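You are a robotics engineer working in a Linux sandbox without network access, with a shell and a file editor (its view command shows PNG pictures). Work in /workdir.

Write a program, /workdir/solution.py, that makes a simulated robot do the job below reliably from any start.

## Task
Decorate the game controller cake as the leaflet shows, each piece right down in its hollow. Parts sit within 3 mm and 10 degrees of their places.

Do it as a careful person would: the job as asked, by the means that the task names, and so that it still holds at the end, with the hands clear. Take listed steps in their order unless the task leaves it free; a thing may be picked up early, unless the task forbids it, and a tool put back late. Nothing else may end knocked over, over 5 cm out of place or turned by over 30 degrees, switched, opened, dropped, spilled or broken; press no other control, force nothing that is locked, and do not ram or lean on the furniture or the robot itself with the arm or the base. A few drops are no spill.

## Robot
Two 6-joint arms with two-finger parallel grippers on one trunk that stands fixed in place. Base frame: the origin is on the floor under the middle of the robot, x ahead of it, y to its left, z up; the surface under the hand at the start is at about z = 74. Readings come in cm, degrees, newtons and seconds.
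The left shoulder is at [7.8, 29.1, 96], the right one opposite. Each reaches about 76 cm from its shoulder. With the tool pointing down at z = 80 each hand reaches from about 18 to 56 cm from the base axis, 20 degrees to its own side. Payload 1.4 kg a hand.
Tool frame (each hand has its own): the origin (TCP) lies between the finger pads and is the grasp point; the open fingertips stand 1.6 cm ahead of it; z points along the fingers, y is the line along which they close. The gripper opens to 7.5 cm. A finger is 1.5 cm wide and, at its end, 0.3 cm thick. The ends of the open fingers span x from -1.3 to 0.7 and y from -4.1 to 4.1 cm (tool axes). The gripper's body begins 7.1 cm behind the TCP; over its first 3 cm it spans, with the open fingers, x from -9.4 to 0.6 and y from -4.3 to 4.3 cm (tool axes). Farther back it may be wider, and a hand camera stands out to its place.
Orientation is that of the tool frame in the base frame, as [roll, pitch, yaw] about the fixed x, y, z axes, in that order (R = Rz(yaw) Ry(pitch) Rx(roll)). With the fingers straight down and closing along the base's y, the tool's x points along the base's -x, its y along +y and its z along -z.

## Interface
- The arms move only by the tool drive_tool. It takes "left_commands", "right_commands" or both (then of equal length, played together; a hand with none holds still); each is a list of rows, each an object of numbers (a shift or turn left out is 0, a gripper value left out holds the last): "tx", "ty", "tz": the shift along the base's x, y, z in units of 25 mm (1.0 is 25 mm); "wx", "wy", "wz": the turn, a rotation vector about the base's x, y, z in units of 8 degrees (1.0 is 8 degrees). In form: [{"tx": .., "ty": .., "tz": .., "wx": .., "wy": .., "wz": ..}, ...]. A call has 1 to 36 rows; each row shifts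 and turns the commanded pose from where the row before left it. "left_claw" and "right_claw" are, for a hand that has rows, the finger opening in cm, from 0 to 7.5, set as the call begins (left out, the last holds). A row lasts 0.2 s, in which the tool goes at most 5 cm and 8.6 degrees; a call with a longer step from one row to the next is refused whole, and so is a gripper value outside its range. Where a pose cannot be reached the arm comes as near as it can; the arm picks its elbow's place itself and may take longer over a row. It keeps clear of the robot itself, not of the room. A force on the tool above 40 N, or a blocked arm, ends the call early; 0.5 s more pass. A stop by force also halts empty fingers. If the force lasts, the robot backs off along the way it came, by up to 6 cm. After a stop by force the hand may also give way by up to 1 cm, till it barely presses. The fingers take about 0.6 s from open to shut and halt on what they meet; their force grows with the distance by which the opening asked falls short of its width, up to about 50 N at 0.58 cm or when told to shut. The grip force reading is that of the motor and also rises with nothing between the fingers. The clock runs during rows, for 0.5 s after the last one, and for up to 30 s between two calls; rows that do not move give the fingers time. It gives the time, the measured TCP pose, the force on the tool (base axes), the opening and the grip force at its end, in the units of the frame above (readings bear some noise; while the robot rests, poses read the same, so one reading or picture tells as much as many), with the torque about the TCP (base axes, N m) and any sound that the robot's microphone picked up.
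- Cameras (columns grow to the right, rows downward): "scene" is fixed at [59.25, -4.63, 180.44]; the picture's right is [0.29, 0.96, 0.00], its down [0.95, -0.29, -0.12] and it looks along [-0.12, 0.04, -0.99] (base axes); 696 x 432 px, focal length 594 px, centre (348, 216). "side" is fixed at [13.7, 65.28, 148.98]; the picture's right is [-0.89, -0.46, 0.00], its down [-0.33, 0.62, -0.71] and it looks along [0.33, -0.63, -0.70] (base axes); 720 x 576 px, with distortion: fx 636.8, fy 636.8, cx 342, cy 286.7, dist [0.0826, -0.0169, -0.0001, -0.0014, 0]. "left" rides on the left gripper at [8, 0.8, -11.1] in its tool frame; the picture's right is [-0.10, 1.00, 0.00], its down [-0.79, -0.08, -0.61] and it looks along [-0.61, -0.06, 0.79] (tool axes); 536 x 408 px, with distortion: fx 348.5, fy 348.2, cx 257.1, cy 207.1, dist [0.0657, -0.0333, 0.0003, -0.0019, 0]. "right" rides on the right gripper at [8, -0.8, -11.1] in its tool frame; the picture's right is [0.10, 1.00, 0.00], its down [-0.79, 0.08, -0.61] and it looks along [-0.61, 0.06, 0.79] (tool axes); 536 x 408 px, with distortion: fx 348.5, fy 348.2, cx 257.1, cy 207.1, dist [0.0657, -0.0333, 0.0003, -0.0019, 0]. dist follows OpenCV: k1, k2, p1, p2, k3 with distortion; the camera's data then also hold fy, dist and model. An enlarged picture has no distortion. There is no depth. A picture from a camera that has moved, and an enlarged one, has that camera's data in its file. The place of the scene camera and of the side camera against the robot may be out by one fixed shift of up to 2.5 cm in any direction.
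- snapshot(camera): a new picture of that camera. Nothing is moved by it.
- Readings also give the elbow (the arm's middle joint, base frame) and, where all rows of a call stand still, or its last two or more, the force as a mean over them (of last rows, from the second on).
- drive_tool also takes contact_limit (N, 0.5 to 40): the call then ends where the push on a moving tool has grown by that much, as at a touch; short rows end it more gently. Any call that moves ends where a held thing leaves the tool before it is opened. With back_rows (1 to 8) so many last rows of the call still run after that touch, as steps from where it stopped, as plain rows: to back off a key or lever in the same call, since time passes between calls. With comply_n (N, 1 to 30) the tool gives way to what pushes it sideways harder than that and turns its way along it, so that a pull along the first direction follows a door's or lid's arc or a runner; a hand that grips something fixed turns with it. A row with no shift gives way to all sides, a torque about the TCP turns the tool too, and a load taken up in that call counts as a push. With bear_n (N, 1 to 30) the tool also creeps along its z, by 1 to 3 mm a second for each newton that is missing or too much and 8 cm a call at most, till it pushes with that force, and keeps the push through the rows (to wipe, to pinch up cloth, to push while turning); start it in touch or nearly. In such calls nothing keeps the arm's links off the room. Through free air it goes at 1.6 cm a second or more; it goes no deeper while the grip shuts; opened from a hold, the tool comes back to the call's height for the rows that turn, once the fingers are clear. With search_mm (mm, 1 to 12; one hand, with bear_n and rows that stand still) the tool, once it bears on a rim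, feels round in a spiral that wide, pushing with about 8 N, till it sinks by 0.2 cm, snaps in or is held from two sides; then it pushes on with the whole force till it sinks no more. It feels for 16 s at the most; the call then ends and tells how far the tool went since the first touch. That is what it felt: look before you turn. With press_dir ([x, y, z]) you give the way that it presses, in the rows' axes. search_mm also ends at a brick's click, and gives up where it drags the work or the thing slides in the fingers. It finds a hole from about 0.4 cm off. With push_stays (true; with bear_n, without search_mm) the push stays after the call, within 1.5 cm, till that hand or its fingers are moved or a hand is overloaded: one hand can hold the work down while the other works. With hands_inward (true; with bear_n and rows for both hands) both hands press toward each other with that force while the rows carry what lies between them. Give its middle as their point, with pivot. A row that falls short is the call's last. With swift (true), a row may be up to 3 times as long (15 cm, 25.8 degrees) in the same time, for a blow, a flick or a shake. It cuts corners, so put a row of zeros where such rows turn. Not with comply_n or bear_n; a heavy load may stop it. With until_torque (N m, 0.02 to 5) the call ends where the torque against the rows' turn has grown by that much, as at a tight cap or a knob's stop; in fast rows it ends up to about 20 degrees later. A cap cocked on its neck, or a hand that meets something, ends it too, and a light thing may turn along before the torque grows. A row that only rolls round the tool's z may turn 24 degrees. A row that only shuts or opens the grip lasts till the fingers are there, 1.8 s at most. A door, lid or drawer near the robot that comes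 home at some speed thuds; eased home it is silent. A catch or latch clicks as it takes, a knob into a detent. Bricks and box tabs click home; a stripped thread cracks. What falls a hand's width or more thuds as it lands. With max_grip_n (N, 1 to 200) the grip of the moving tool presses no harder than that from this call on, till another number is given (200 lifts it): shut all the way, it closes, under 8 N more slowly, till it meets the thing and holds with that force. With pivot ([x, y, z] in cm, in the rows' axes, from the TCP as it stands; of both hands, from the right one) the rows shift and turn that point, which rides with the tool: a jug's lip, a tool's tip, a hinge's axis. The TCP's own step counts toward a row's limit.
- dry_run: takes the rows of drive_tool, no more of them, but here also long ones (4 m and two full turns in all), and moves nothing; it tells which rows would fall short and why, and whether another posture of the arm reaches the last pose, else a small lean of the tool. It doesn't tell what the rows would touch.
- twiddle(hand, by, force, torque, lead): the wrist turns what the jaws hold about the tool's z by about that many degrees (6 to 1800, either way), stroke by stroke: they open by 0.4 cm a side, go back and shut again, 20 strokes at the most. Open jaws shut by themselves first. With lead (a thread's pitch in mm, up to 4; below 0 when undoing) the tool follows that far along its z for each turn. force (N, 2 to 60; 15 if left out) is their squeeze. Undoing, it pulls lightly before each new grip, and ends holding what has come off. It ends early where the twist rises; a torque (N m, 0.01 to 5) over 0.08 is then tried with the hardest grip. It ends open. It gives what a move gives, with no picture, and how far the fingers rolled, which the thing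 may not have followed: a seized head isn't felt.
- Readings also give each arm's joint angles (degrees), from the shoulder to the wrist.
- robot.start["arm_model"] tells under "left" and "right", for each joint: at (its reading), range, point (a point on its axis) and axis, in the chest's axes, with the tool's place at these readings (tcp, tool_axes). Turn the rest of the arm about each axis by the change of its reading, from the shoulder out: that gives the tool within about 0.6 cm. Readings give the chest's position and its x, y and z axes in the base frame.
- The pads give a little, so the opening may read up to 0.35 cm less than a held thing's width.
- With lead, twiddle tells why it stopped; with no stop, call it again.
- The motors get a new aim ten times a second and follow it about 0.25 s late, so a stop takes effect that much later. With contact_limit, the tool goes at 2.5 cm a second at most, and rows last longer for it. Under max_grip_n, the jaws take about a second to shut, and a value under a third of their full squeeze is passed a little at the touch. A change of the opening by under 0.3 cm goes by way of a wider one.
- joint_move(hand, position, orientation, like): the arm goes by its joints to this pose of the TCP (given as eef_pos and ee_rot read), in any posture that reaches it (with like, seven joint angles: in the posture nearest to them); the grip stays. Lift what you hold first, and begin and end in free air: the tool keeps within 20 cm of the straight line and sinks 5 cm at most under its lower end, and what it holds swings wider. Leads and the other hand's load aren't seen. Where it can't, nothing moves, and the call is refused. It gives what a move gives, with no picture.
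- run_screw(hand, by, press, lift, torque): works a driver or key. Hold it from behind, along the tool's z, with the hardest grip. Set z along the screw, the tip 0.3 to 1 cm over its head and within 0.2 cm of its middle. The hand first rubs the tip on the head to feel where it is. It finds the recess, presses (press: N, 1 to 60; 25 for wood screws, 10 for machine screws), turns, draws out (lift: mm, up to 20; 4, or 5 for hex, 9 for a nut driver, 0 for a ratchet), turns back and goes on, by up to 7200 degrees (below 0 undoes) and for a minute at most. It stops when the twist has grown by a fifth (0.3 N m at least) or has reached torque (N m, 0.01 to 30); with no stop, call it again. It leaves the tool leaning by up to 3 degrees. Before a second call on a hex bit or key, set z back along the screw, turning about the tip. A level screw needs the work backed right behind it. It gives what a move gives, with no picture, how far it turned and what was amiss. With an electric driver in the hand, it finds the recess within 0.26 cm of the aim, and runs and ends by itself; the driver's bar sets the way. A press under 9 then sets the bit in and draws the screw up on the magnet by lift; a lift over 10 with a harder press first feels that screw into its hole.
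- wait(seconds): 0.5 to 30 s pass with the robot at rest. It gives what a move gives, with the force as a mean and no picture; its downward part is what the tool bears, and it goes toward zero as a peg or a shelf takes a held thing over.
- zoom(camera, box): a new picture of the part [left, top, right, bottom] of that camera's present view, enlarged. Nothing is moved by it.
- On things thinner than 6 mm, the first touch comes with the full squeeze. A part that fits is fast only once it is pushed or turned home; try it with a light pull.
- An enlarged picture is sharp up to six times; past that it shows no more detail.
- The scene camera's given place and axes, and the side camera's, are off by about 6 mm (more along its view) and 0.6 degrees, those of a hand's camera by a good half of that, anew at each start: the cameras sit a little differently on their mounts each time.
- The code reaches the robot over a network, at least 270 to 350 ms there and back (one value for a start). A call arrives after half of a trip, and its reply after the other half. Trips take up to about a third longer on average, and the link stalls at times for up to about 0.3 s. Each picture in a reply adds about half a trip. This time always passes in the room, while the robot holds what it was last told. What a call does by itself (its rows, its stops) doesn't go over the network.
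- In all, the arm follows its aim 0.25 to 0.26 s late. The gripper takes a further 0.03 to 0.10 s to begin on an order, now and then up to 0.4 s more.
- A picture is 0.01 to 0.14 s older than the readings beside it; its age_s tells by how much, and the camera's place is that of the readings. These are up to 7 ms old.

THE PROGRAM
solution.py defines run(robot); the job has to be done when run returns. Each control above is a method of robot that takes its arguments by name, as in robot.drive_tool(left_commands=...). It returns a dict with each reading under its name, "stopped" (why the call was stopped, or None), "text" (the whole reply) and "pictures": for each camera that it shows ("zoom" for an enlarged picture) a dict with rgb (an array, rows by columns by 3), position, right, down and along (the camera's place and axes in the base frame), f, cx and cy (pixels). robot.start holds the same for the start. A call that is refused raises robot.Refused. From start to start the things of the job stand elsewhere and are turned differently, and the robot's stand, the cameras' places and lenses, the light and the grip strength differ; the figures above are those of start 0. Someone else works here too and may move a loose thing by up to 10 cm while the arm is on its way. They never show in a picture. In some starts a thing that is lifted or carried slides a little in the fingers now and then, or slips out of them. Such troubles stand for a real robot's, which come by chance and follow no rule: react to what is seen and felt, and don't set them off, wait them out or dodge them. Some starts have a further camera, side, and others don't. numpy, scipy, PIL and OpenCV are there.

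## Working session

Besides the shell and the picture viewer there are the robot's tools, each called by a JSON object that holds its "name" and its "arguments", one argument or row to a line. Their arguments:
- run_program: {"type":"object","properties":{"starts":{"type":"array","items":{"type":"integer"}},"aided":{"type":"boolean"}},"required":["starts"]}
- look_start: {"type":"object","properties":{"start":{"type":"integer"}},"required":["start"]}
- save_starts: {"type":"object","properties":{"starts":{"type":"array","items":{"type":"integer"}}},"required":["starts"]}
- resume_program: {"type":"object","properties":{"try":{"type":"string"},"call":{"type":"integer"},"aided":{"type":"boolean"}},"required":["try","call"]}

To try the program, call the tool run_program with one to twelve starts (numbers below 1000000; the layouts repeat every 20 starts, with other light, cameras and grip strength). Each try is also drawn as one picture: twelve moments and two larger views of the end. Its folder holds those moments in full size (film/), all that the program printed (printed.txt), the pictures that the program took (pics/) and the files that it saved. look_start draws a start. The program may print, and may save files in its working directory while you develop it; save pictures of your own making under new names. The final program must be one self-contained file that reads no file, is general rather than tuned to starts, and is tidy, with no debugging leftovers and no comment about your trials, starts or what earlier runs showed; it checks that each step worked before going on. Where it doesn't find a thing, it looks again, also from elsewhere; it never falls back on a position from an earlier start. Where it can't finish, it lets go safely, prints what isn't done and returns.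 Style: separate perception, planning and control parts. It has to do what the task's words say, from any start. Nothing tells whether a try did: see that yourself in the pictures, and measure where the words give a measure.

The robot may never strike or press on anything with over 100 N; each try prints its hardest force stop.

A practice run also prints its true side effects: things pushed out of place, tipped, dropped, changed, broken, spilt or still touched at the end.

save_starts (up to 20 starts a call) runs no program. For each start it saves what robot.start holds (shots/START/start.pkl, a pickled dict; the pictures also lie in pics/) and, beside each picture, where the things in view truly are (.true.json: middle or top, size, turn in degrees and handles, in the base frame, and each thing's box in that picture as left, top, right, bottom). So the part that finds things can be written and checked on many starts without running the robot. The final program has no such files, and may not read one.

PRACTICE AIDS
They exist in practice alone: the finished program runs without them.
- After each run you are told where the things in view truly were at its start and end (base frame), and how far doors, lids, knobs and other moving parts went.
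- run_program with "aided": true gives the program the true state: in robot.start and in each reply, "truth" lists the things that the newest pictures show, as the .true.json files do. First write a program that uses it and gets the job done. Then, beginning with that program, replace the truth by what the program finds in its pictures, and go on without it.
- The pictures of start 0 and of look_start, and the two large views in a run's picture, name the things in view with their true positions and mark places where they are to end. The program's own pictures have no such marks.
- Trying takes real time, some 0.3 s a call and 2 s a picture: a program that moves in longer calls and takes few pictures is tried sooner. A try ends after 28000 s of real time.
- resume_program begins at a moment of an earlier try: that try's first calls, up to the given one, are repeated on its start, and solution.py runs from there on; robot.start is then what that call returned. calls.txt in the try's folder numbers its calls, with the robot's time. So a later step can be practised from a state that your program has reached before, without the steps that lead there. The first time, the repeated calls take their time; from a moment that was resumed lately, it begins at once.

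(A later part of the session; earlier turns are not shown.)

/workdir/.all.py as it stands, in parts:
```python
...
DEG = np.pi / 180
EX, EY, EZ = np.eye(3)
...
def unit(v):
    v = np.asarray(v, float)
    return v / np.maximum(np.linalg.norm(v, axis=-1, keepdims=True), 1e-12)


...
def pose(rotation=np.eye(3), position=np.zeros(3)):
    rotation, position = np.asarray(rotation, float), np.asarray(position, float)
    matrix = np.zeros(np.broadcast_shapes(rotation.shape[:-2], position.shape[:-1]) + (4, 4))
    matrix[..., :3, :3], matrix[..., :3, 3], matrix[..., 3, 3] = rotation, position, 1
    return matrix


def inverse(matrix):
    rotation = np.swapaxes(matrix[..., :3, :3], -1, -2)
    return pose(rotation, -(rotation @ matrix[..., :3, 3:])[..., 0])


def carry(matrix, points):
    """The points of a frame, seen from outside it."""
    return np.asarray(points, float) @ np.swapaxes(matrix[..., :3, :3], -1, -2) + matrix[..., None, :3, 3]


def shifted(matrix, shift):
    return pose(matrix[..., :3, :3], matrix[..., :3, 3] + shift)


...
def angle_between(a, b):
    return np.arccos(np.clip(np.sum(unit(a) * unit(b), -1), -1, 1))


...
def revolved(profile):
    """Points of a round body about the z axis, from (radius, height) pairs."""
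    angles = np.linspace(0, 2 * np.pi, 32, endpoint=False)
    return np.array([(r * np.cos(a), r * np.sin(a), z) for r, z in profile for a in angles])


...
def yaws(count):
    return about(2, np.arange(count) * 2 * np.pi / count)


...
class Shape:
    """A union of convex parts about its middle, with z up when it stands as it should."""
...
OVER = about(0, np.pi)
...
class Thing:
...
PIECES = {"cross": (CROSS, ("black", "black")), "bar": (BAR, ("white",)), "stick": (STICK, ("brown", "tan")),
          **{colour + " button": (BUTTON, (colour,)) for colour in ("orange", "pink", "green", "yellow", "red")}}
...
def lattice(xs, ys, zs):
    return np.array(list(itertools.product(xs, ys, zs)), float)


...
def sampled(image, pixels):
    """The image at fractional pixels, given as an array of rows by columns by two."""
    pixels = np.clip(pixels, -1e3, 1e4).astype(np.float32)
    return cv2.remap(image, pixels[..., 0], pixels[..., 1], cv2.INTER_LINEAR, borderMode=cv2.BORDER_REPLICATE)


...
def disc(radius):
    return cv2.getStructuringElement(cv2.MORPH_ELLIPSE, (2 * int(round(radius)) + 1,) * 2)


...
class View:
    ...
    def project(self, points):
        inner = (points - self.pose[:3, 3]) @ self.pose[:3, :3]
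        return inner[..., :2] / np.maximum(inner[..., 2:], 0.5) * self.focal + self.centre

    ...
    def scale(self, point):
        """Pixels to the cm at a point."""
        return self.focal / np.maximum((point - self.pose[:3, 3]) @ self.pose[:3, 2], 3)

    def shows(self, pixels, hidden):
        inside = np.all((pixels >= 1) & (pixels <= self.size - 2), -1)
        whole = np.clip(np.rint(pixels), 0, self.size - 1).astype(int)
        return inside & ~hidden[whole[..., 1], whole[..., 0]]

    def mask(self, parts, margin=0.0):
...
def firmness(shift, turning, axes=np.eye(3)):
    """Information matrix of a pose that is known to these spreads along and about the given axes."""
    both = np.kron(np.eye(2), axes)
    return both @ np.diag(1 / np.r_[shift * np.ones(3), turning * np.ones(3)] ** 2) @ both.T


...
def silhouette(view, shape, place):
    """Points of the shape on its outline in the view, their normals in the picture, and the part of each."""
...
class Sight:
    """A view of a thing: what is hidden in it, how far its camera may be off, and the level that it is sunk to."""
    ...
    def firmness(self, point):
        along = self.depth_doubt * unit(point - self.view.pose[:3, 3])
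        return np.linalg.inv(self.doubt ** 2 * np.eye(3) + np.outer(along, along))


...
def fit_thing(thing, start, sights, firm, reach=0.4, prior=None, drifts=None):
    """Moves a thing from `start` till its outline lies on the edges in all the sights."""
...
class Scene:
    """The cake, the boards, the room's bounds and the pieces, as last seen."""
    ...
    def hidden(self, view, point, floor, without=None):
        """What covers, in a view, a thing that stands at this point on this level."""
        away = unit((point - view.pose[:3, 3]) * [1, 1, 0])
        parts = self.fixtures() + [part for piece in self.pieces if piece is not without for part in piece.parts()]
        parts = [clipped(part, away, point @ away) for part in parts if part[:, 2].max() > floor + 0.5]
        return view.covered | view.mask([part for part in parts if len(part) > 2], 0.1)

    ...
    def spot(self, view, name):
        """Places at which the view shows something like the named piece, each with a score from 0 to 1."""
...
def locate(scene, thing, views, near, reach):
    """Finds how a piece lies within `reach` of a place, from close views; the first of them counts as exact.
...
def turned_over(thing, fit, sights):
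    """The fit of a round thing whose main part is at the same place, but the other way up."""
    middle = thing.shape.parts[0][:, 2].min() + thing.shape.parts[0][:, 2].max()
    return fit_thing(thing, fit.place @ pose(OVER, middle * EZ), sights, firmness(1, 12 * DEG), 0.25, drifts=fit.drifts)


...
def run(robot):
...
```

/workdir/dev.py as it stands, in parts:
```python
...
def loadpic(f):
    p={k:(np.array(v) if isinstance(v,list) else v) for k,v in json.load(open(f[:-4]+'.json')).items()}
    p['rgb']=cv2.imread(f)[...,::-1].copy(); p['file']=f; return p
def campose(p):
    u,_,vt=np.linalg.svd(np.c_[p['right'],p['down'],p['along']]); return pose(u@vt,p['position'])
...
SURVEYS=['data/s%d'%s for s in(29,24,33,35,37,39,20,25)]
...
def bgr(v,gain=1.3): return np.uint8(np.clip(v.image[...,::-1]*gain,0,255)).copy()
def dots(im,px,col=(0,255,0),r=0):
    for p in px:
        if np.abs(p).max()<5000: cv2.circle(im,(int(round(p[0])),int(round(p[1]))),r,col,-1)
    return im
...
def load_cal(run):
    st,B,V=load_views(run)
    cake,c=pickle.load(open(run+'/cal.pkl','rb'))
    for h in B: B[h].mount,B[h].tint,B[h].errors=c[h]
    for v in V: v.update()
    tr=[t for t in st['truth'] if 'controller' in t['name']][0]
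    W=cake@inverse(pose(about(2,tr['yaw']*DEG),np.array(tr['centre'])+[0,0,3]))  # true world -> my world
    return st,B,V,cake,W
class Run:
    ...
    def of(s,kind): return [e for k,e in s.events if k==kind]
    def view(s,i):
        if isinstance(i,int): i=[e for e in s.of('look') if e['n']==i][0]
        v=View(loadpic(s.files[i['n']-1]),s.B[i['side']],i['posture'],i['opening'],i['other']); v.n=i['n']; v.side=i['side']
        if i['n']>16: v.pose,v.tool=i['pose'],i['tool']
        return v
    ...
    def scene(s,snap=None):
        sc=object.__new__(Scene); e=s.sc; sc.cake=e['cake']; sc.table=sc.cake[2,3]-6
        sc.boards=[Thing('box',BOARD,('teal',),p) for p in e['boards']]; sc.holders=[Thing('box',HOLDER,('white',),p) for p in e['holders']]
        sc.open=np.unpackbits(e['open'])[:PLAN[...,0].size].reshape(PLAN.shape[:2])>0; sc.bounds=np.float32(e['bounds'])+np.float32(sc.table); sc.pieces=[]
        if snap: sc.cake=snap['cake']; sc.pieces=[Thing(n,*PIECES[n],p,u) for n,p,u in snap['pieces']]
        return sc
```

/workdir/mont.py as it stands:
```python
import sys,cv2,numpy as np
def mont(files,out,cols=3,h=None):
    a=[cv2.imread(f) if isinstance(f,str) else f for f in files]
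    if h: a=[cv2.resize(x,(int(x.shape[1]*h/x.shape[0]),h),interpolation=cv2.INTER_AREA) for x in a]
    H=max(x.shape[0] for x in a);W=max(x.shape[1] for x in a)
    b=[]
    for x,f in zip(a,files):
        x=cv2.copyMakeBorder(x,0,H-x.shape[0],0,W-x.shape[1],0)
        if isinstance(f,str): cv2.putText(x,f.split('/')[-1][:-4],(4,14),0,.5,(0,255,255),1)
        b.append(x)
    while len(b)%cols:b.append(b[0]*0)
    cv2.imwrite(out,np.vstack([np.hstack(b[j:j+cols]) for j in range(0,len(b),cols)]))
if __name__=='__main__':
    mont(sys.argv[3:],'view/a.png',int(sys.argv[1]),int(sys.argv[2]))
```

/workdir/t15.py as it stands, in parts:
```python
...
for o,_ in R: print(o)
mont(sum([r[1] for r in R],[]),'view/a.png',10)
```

```bash
cd /workdir && cat > t24.py <<'E'
from dev import *
R=Run(sys.argv[1]); ims=[]
for e in R.of('locate'):
    if 'button' not in e['name']: continue
    sc=R.scene(e['scene']); th=sc.pieces[e['index']] if e['index'] is not None else Thing(e['name'],*PIECES[e['name']]); th.sure=False
    V=[R.view(i) for i in e['views']]
    f,m=locate(sc,th,V,e['near'],e['reach']); S=[Sight(v,sc.hidden(v,e['near'],74,th),.001 if v is V[0] else .12) for v in V]
    g=turned_over(th,f,S)
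    for k,v in enumerate(V[:2]):
        c=v.project(f.place[:3,3]+f.drifts[k]); r=1.6*v.scale(f.place[:3,3]); z=160/r
        M=np.array([[z,0,160-z*c[0]],[0,z,160-z*c[1]]]); im=cv2.warpAffine(bgr(v,1.6),M,(320,320),flags=cv2.INTER_CUBIC)
        for h,col in((f,(0,255,0)),(g,(255,0,0))):
            P=shifted(h.place,h.drifts[k]); dots(im,v.project(carry(P,silhouette(v,th.shape,P)[0]))@M[:,:2].T+M[:,2],col)
        cv2.putText(im,'%.2f %.2f %d'%(f.supports[k],g.supports[k],v.scale(f.place[:3,3])),(5,20),0,.6,(255,255,255),1); ims.append(im)
mont(ims,'view/a.png',4)
E
OMP_NUM_THREADS=1 python t24.py data/r16
```

```text
(no output)
```

View /workdir/view/a.png

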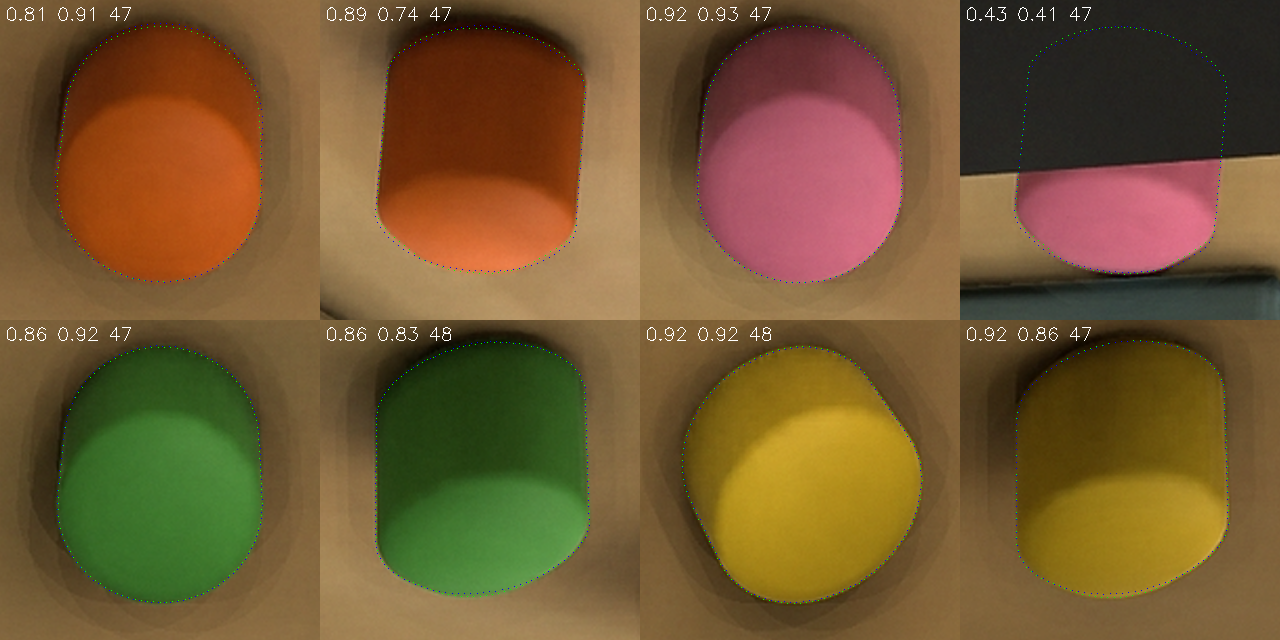

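```bash
cd /workdir && cat > t25.py <<'E'
from dev import *
from multiprocessing import Pool
NAMES={c+' sugar button':c+' button' for c in('orange','pink','green','yellow','red')}
Z=np.arange(0.2,1.2,.025)
def prof(v,P):
    to=unit(inverse(P)[:3,:3]@(v.pose[:3,3]-P[:3,3])); s=np.sign(to[2]); az=np.arctan2(to[1],to[0])+np.linspace(-.6,.6,9)
    pts=np.stack([np.cos(az)[:,None]+0*Z,np.sin(az)[:,None]+0*Z,s*Z+0*az[:,None]],-1)
    L=np.log(sampled(v.image.mean(-1)+6,v.project(carry(P,pts))))
    g=np.abs(ndimage.gaussian_filter1d(L,1.0,1,order=1).mean(0))*40
    return to[2],Z[g.argmax()],g.max()
def one(run):
    st,B,V,cake,W=load_cal(run); S=[v for v in V if v.tag in('survey','cake')]; sc=Scene(cake,S); o=[]
    for v in V:
        if not isinstance(v.tag,dict) or v.tag['name'] not in NAMES: continue
        n=NAMES[v.tag['name']]; th=Thing(n,*PIECES[n]); c=carry(W,np.array([v.tag['centre']]))[0]
        near=min(sc.spot(v,n),key=lambda s:np.linalg.norm(s[0]-c))[0]
        oth=[u for u in S if u.shows(u.project(c)+np.array([[0,0],[25,0],[-25,0],[0,25],[0,-25]]),sc.hidden(u,c,74)).all()]
        oth=sorted(oth,key=lambda u:-angle_between(u.pose[:3,3]-c,v.pose[:3,3]-c)*u.scale(c))[:1]
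        f,m=locate(sc,th,[v]+oth,near,1.5); g=turned_over(th,f,[Sight(v,v.covered)]+[Sight(u,u.covered,.12) for u in oth])
        o.append('%s t%d '%(n[0],v.tag['tilt'])+' / '.join('%.2f %.2f %.1f'%prof(v,h.place) for h in sorted((f,g),key=lambda h:-h.place[2,2])))
    return run+' '+' | '.join(o)
with Pool(2) as p: print('\n'.join(p.map(one,SURVEYS)))
R=Run('data/r16')
for e in R.of('locate'):
    if 'button' in e['name']: print(e['name'],[np.round(prof(R.view(i),e['place']),2) for i in e['views']])
v=R.view(30); print(v.pose[:3,3])
ims=[]
for s,c in((8,'scene'),(0,'side'),(17,'scene'),(1,'scene')):
    p=loadpic(f'shots/{s}/pics/000_{c}.png'); im=p['rgb'][...,::-1].copy()*1.5; im=np.uint8(np.clip(im,0,255)); C=campose(p)
    for x,z,col in((15,74,(0,255,0)),(20,74,(255,0,0)),(15,84,(0,0,255)),(20,84,(0,255,255))):
        q=carry(inverse(C),lattice([x],np.arange(-50,51,5),[z])); dots(im,q[:,:2]/q[:,2:]*p['f']+[p['cx'],p['cy']],col,1)
    ims.append(im)
mont(ims,'view/a.png',2,480)
E
OMP_NUM_THREADS=1 python t25.py
```

```text
data/s29 p t90 0.40 1.02 6.0 / -0.31 1.07 6.2 | g t0 0.84 0.80 1.2 / -0.84 1.05 1.2 | y t90 0.65 1.02 4.8 / -0.60 1.10 4.5 | o t0 0.83 0.70 1.1 / -0.85 0.97 1.1 | r t0 0.84 0.75 1.0 / -0.84 0.97 1.0
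data/s24 p t90 0.19 1.12 3.7 / -0.17 1.05 2.5 | g t0 0.83 0.67 1.3 / -0.83 0.87 1.3 | y t0 0.82 0.77 1.4 / -0.78 0.82 1.5 | o t0 0.83 0.67 1.3 / -0.83 0.87 1.3 | r t0 0.83 0.70 1.2 / -0.83 0.92 1.2
data/s33 p t0 0.84 0.62 1.1 / -0.86 0.92 1.0 | g t0 0.72 0.67 1.3 / -0.76 0.95 1.2 | y t0 0.78 0.62 1.3 / -0.84 1.02 1.1 | o t90 0.56 0.80 0.9 / -0.67 1.10 0.2 | r t0 0.83 0.75 1.1 / -0.85 1.02 1.0
data/s35 y t0 0.81 0.62 1.2 / -0.81 0.82 1.2 | p t0 0.80 0.57 1.5 / -0.82 0.87 1.4 | g t0 0.81 0.80 1.7 / -0.81 0.95 1.4 | o t0 0.81 0.72 1.5 / -0.83 1.02 1.5 | r t0 0.80 0.75 1.4 / -0.82 1.00 1.3
data/s37 p t0 0.80 0.65 1.1 / -0.84 1.00 1.0 | g t0 0.64 0.65 2.5 / -0.71 1.05 2.3 | y t0 0.82 0.72 1.2 / -0.80 0.87 1.3 | o t0 0.81 0.67 1.3 / -0.84 1.00 1.2 | r t0 0.80 0.72 1.2 / -0.82 0.95 1.2
data/s39 p t0 0.82 0.62 1.5 / -0.87 1.05 1.2 | g t180 0.82 0.60 3.1 / -0.82 0.80 3.1 | y t0 0.81 0.75 1.2 / -0.83 1.00 1.3 | o t90 0.39 1.00 4.2 / -0.31 1.07 4.2 | r t0 0.82 0.80 1.1 / -0.82 1.00 1.1
data/s20 p t90 0.08 0.97 7.6 / -0.08 1.05 7.6 | g t0 0.74 0.85 1.9 / -0.71 0.95 2.1 | y t0 0.81 0.65 1.4 / -0.85 1.00 1.3 | o t0 0.84 0.87 1.1 / -0.80 0.92 1.2 | r t0 0.80 0.72 1.1 / -0.82 1.00 1.1
data/s25 p t0 0.70 0.62 1.8 / -0.77 1.02 1.6 | g t0 0.76 0.65 1.3 / -0.79 0.92 1.3 | y t0 0.76 0.67 1.5 / -0.80 0.97 1.4 | o t0 0.81 0.67 1.2 / -0.84 1.02 1.1 | r t0 0.81 0.70 0.9 / -0.83 0.95 0.9
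orange button [array([0.88, 0.62, 1.14]), array([0.43, 0.85, 2.72])]
pink button [array([0.89, 0.72, 1.34]), array([0.45, 0.65, 7.59])]
green button [array([0.9 , 0.6 , 1.21]), array([0.57, 0.7 , 2.  ])]
yellow button [array([0.88, 0.65, 1.4 ]), array([0.57, 0.42, 1.6 ])]
[12.75 -8.94 87.52]
```

View /workdir/view/a.png

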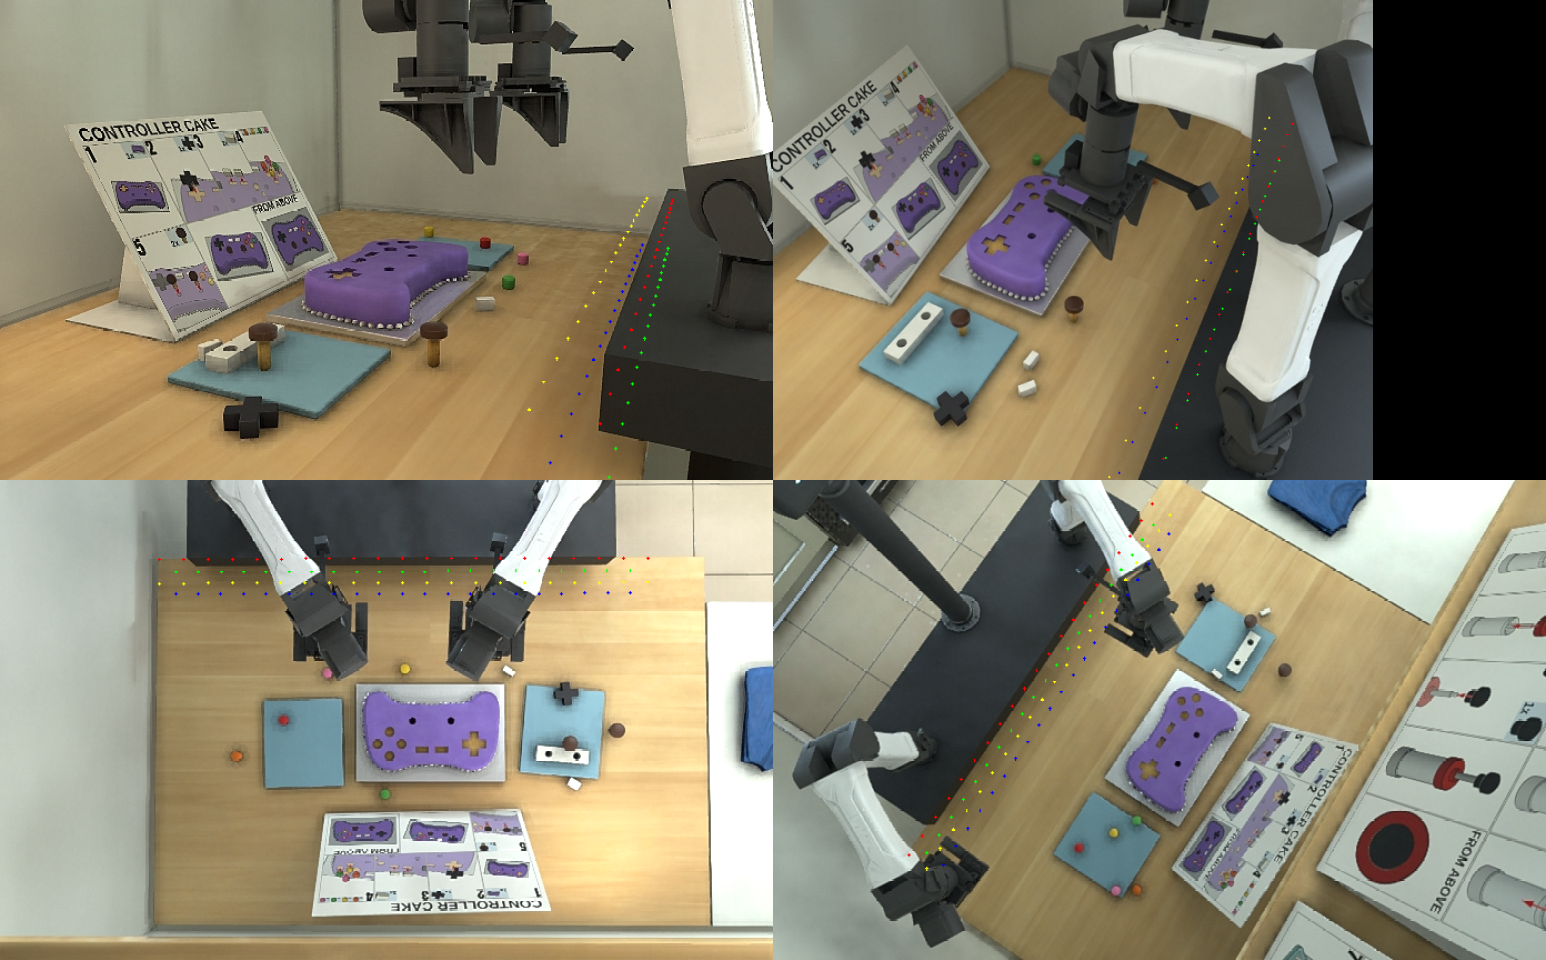

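```bash
cd /workdir && cat > t26.py <<'E'
from dev import *
NAMES={c+' sugar button':c+' button' for c in('orange','pink','green','yellow','red')}
ims=[]
for run in('data/s20','data/s39','data/s24','data/s33','data/s29'):
    st,B,V,cake,W=load_cal(run); S=[v for v in V if v.tag in('survey','cake')]; sc=Scene(cake,S)
    for v in V:
        if not isinstance(v.tag,dict) or v.tag['name'] not in NAMES: continue
        if v.tag['tilt']==0 and not(run=='data/s39' and v.tag['name'][0]=='y'): continue
        n=NAMES[v.tag['name']]; c=carry(W,np.array([v.tag['centre']]))[0]
        near=min(sc.spot(v,n),key=lambda s:np.linalg.norm(s[0]-c))[0]
        c=v.project(near); r=1.6*v.scale(near); z=160/r
        M=np.array([[z,0,160-z*c[0]],[0,z,160-z*c[1]]]); im=cv2.warpAffine(bgr(v,1.6),M,(320,320),flags=cv2.INTER_CUBIC)
        cv2.putText(im,'%s t%d'%(run[5:],v.tag['tilt']),(5,20),0,.6,(255,255,255),1); ims.append(im)
mont(ims,'view/a.png',4)
E
OMP_NUM_THREADS=1 python t26.py
```

```text
(no output)
```

View /workdir/view/a.png

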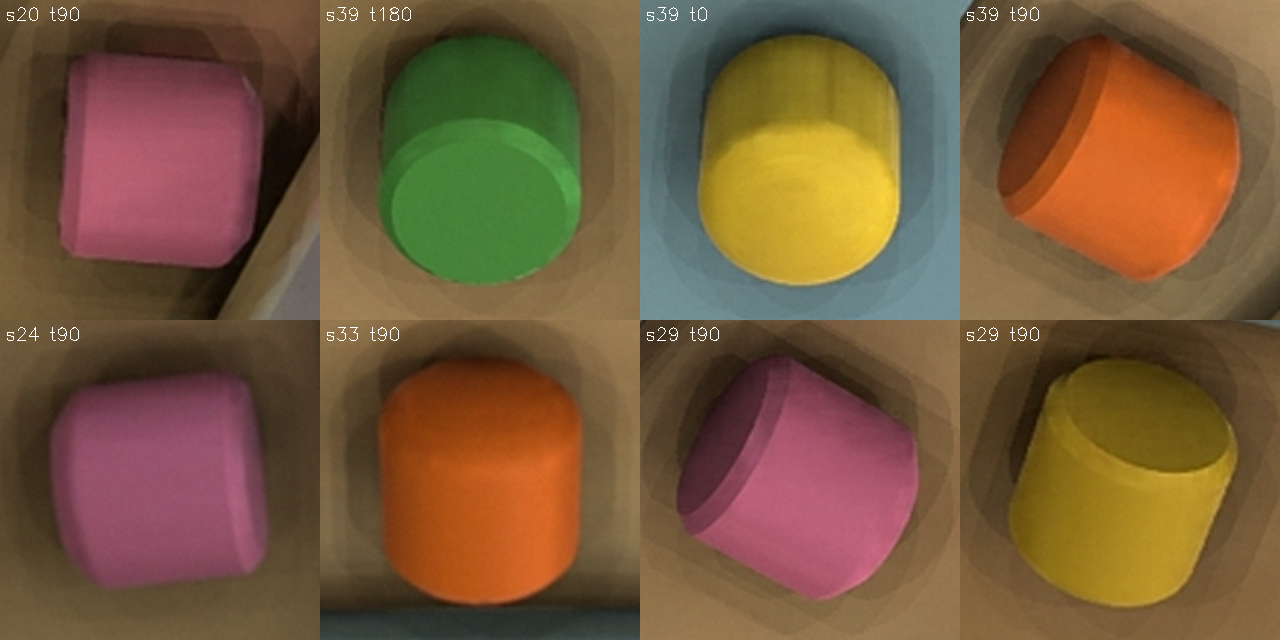

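```bash
cd /workdir && cat > t27.py <<'E'
from dev import *
from multiprocessing import Pool
NAMES={c+' sugar button':c+' button' for c in('orange','pink','green','yellow','red')}
def one(run):
    st,B,V,cake,W=load_cal(run); S=[v for v in V if v.tag in('survey','cake')]; sc=Scene(cake,S); o=[]
    for v in V:
        if not isinstance(v.tag,dict) or v.tag['name'] not in NAMES: continue
        n=NAMES[v.tag['name']]; th=Thing(n,*PIECES[n]); c=carry(W,np.array([v.tag['centre']]))[0]
        near=min(sc.spot(v,n),key=lambda s:np.linalg.norm(s[0]-c))[0]
        oth=[u for u in S if u.shows(u.project(c)+np.array([[0,0],[25,0],[-25,0],[0,25],[0,-25]]),sc.hidden(u,c,74)).all()]
        oth=sorted(oth,key=lambda u:-angle_between(u.pose[:3,3]-c,v.pose[:3,3]-c)*u.scale(c))[:1]
        f,m=locate(sc,th,[v]+oth,near,1.5); P=f.place
        # true sense
        facing=(P[:3,2]@(v.pose[:3,3]-P[:3,3]))>0
        if v.tag['tilt']==90:
            r=v.project(carry(P,[[0,0,1]]))[0]-v.project(P[:3,3])
            ok={'data/s20':r[0]>0,'data/s39':r[0]>0,'data/s24':r[0]<0,'data/s33':r[1]<0,'data/s29':r[1]>0}[run]
        else: ok=(P[2,2]>0)==(v.tag['tilt']==0)
        if not ok: P=P@pose(OVER)
        v.body=None; o.append((run[5:]+n[0]+str(v.tag['tilt']),n,v,P))
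    return o
if __name__=='__main__':
    with Pool(2) as p: D=sum(p.map(one,SURVEYS),[])
    R=Run('data/r16')
    for e in R.of('locate'):
        if 'button' in e['name']:
            for i in e['views']:
                if i['n']==30: continue
                v=R.view(i); th=Thing(e['name'],*PIECES[e['name']]); v.body=None
                D.append(('r16'+e['name'][0]+str(i['n']),e['name'],v,fit_thing(th,e['place'],[Sight(v,v.covered)],firmness(.3,.3*DEG),.6).place))
    for d in D: d[2].__dict__.pop('shares',None); d[2].__dict__.pop('features',None)
    pickle.dump(D,open('data/buttons.pkl','wb'))
E
OMP_NUM_THREADS=1 python t27.py; cat > t28.py <<'E'
from dev import *
D=pickle.load(open('data/buttons.pkl','rb'))
def shape(p): return Shape([revolved([(p[0],-.95),(p[5],p[1]),(p[5],p[2]),(p[3],p[4]),(0,.96)])],yaws(36),(EZ,EX,-EZ),round=True)
def score(p):
    S=shape(p); o=[]
    for tag,n,v,P in D:
        th=Thing(n,S,PIECES[n][1]); ray=unit(P[:3,3]-v.pose[:3,3]); ax=np.c_[v.pose[:3,0],np.cross(ray,v.pose[:3,0]),ray]
        firm=block_diag(firmness([.5,.5,.15],1,ax)[:3,:3],np.eye(3)/(1*DEG)**2)
        o.append(fit_thing(th,P,[Sight(v,v.covered)],firm,.15).support)
    o=np.array(o); ly=np.array(['90' in d[0] for d in D]); return o[ly].mean()+o[~ly].mean()
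p=np.array([.87,-.79,.66,.74,.88,1.]); b=score(p); print(score([.87,-.83,.62,.67,.9,1]),b)
for st in(.04,.02):
    for i in range(6):
        for s in(1,-1):
            q=p.copy(); q[i]+=s*st*(.5 if i>=4 else 1); c=score(q)
            if c>b: p,b=q,c; break
    print(p,b)
E
OMP_NUM_THREADS=1 python t28.py
```

```text
1.743732879797868 1.7592984555349096
[ 0.87 -0.79  0.66  0.78  0.9   1.  ] 1.771749021187838
[ 0.87 -0.79  0.66  0.76  0.91  0.99] 1.7786092863235412
```

```bash
cd /workdir && cat > t29.py <<'E'
from dev import *
D=pickle.load(open('data/buttons.pkl','rb'))
S=Shape([revolved([(.87,-.95),(.995,-.79),(.995,.66),(.76,.9),(0,.96)])],yaws(36),(EZ,EX,-EZ),round=True)
def skin(a0,a1,a2):
    # bands: (r,z,normal elevation) at both ends
    B=[((0,-.95,-90),(.87,-.95,-90)),((.87,-.95,-38),(1,-.79,-38)),((1,-.79,0),(1,.66,a0)),((1,.66,a0),(.76,.9,a1)),((.76,.9,a1),(0,.96,90))]
    rows=np.vstack([np.linspace(a,b,2*int(np.hypot(*np.subtract(a,b)[:2])/.03)+1)[1::2] for a,b in B])
    pts=revolved(rows[:,:2]); n=revolved(np.c_[np.cos(rows[:,2]*DEG),np.sin(rows[:,2]*DEG)]); return pts,n,np.repeat(rows[:,0],32)
def misfit(v,P,sk):
    pts,n,ar=sk; pts=carry(P,pts); n=n@P[:3,:3].T; px=v.project(pts)
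    inner=cv2.erode(np.uint8(v.mask([carry(P,S.points)])),disc(.1*v.scale(P[:3,3])))==0
    w=ar*np.maximum(np.sum(n*unit(v.pose[:3,3]-pts),1),0)*v.shows(px,inner|v.covered)
    L=np.log(sampled(v.image.mean(-1)+6,px[None])[0]); A=np.c_[n,(n[:,:,None]*n[:,None]).reshape(-1,9),pts[:,2]-P[2,3]]
    c=np.linalg.lstsq(A*np.sqrt(w)[:,None],L*np.sqrt(w),rcond=1e-6)[0]
    return np.sum(w*np.abs(A@c-L))/w.sum()
def sharp(v,P):
    to=unit(inverse(P)[:3,:3]@(v.pose[:3,3]-P[:3,3])); s=np.sign(to[2]); az=np.arctan2(to[1],to[0])+np.linspace(-1.4,1.4,42)
    ring=np.c_[.87*np.cos(az),.87*np.sin(az),s*.95+0*az]; px=v.project(carry(P,ring)); t=np.gradient(px,axis=0); nr=unit(t[:,::-1]*[1,-1])
    k=v.scale(P[:3,3]); off=np.arange(-.4,.401,.02)*k
    L=np.log(sampled(v.image.mean(-1)+6,px[:,None]+off[:,None]*nr[:,None])).reshape(6,7,-1).mean(1)
    g=ndimage.gaussian_filter1d(L,1.,1,order=1)-ndimage.gaussian_filter1d(L,2.5,1,order=1)
    return to[2],np.median(np.abs(g[:,15:26]).max(1))*1000
F=[]
for tag,n,v,P in D:
    th=Thing(n,S,PIECES[n][1]); ray=unit(P[:3,3]-v.pose[:3,3]); ax=np.c_[v.pose[:3,0],np.cross(ray,v.pose[:3,0]),ray]
    firm=block_diag(firmness([.5,.5,.15],1,ax)[:3,:3],np.eye(3)/(.5*DEG)**2)
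    F.append([fit_thing(th,Q,[Sight(v,v.covered)],firm,.15) for Q in(P,P@pose(OVER))])
for a in((0,60,90),(15,60,90),(20,70,90),(10,70,90)):
    sk=skin(*a); r=np.array([np.log(misfit(d[2],f[1].place,sk)/misfit(d[2],f[0].place,sk)) for d,f in zip(D,F)])
    print(a,'mean %.2f'%r.mean(),np.sort(r)[:6],[(d[0],round(x,2)) for d,x in zip(D,r) if d[0][-2:] in('90','80')])
print(' '.join('%s:%.1f,%.1f'%(d[0],*sharp(d[2],f[0].place)) for d,f in zip(D,F)))
print(' '.join('%s:%.2f'%(d[0],f[0].support-f[1].support) for d,f in zip(D,F) if d[0][-2:]=='90' or d[0][0]=='r'))
E
OMP_NUM_THREADS=1 python t29.py
```

```text
(0, 60, 90) mean 0.75 [-0.02  0.04  0.11  0.12  0.18  0.33] [('s29p90', np.float64(0.12)), ('s29y90', np.float64(0.04)), ('s24p90', np.float64(-0.02)), ('s33o90', np.float64(0.41)), ('s39g180', np.float64(0.58)), ('s39o90', np.float64(0.18)), ('s20p90', np.float64(0.11))]
(15, 60, 90) mean 0.77 [-0.09  0.01  0.13  0.15  0.34  0.38] [('s29p90', np.float64(0.13)), ('s29y90', np.float64(0.01)), ('s24p90', np.float64(-0.09)), ('s33o90', np.float64(0.52)), ('s39g180', np.float64(0.76)), ('s39o90', np.float64(0.34)), ('s20p90', np.float64(0.15))]
(20, 70, 90) mean 0.79 [-0.04  0.03  0.06  0.13  0.25  0.45] [('s29p90', np.float64(0.03)), ('s29y90', np.float64(0.13)), ('s24p90', np.float64(-0.04)), ('s33o90', np.float64(0.52)), ('s39g180', np.float64(0.79)), ('s39o90', np.float64(0.25)), ('s20p90', np.float64(0.06))]
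(10, 70, 90) mean 0.76 [-0.    0.05  0.07  0.08  0.22  0.44] [('s29p90', np.float64(0.05)), ('s29y90', np.float64(0.07)), ('s24p90', np.float64(-0.0)), ('s33o90', np.float64(0.47)), ('s39g180', np.float64(0.67)), ('s39o90', np.float64(0.22)), ('s20p90', np.float64(0.08))]
s29p90:-0.3,62.4 s29g0:0.8,5.7 s29y90:-0.6,71.1 s29o0:0.8,5.6 s29r0:0.8,4.5 s24p90:-0.2,16.1 s24g0:0.8,3.0 s24y0:0.8,2.9 s24o0:0.8,3.0 s24r0:0.8,3.5 s33p0:0.8,3.6 s33g0:0.7,3.5 s33y0:0.8,4.5 s33o90:0.6,4.7 s33r0:0.8,3.6 s35y0:0.8,3.5 s35p0:0.8,2.6 s35g0:0.8,4.8 s35o0:0.8,5.7 s35r0:0.8,4.3 s37p0:0.8,2.5 s37g0:0.6,2.5 s37y0:0.8,1.8 s37o0:0.8,3.7 s37r0:0.8,3.8 s39p0:0.8,3.6 s39g180:-0.8,27.7 s39y0:0.8,6.7 s39o90:-0.3,55.1 s39r0:0.8,6.9 s20p90:-0.1,64.3 s20g0:0.7,5.4 s20y0:0.8,4.7 s20o0:0.8,3.7 s20r0:0.8,4.0 s25p0:0.7,4.5 s25g0:0.8,5.3 s25y0:0.8,4.8 s25o0:0.8,5.4 s25r0:0.8,3.8 r16o27:0.9,6.0 r16o28:0.4,2.5 r16p29:0.9,5.7 r16g31:0.9,5.6 r16g32:0.6,3.5 r16y33:0.9,4.6 r16y34:0.6,4.1
s29p90:0.01 s29y90:0.00 s24p90:0.08 s33o90:0.01 s39o90:0.06 s20p90:0.12 r16o27:0.00 r16o28:0.03 r16p29:-0.00 r16g31:-0.00 r16g32:-0.01 r16y33:-0.00 r16y34:-0.00
```

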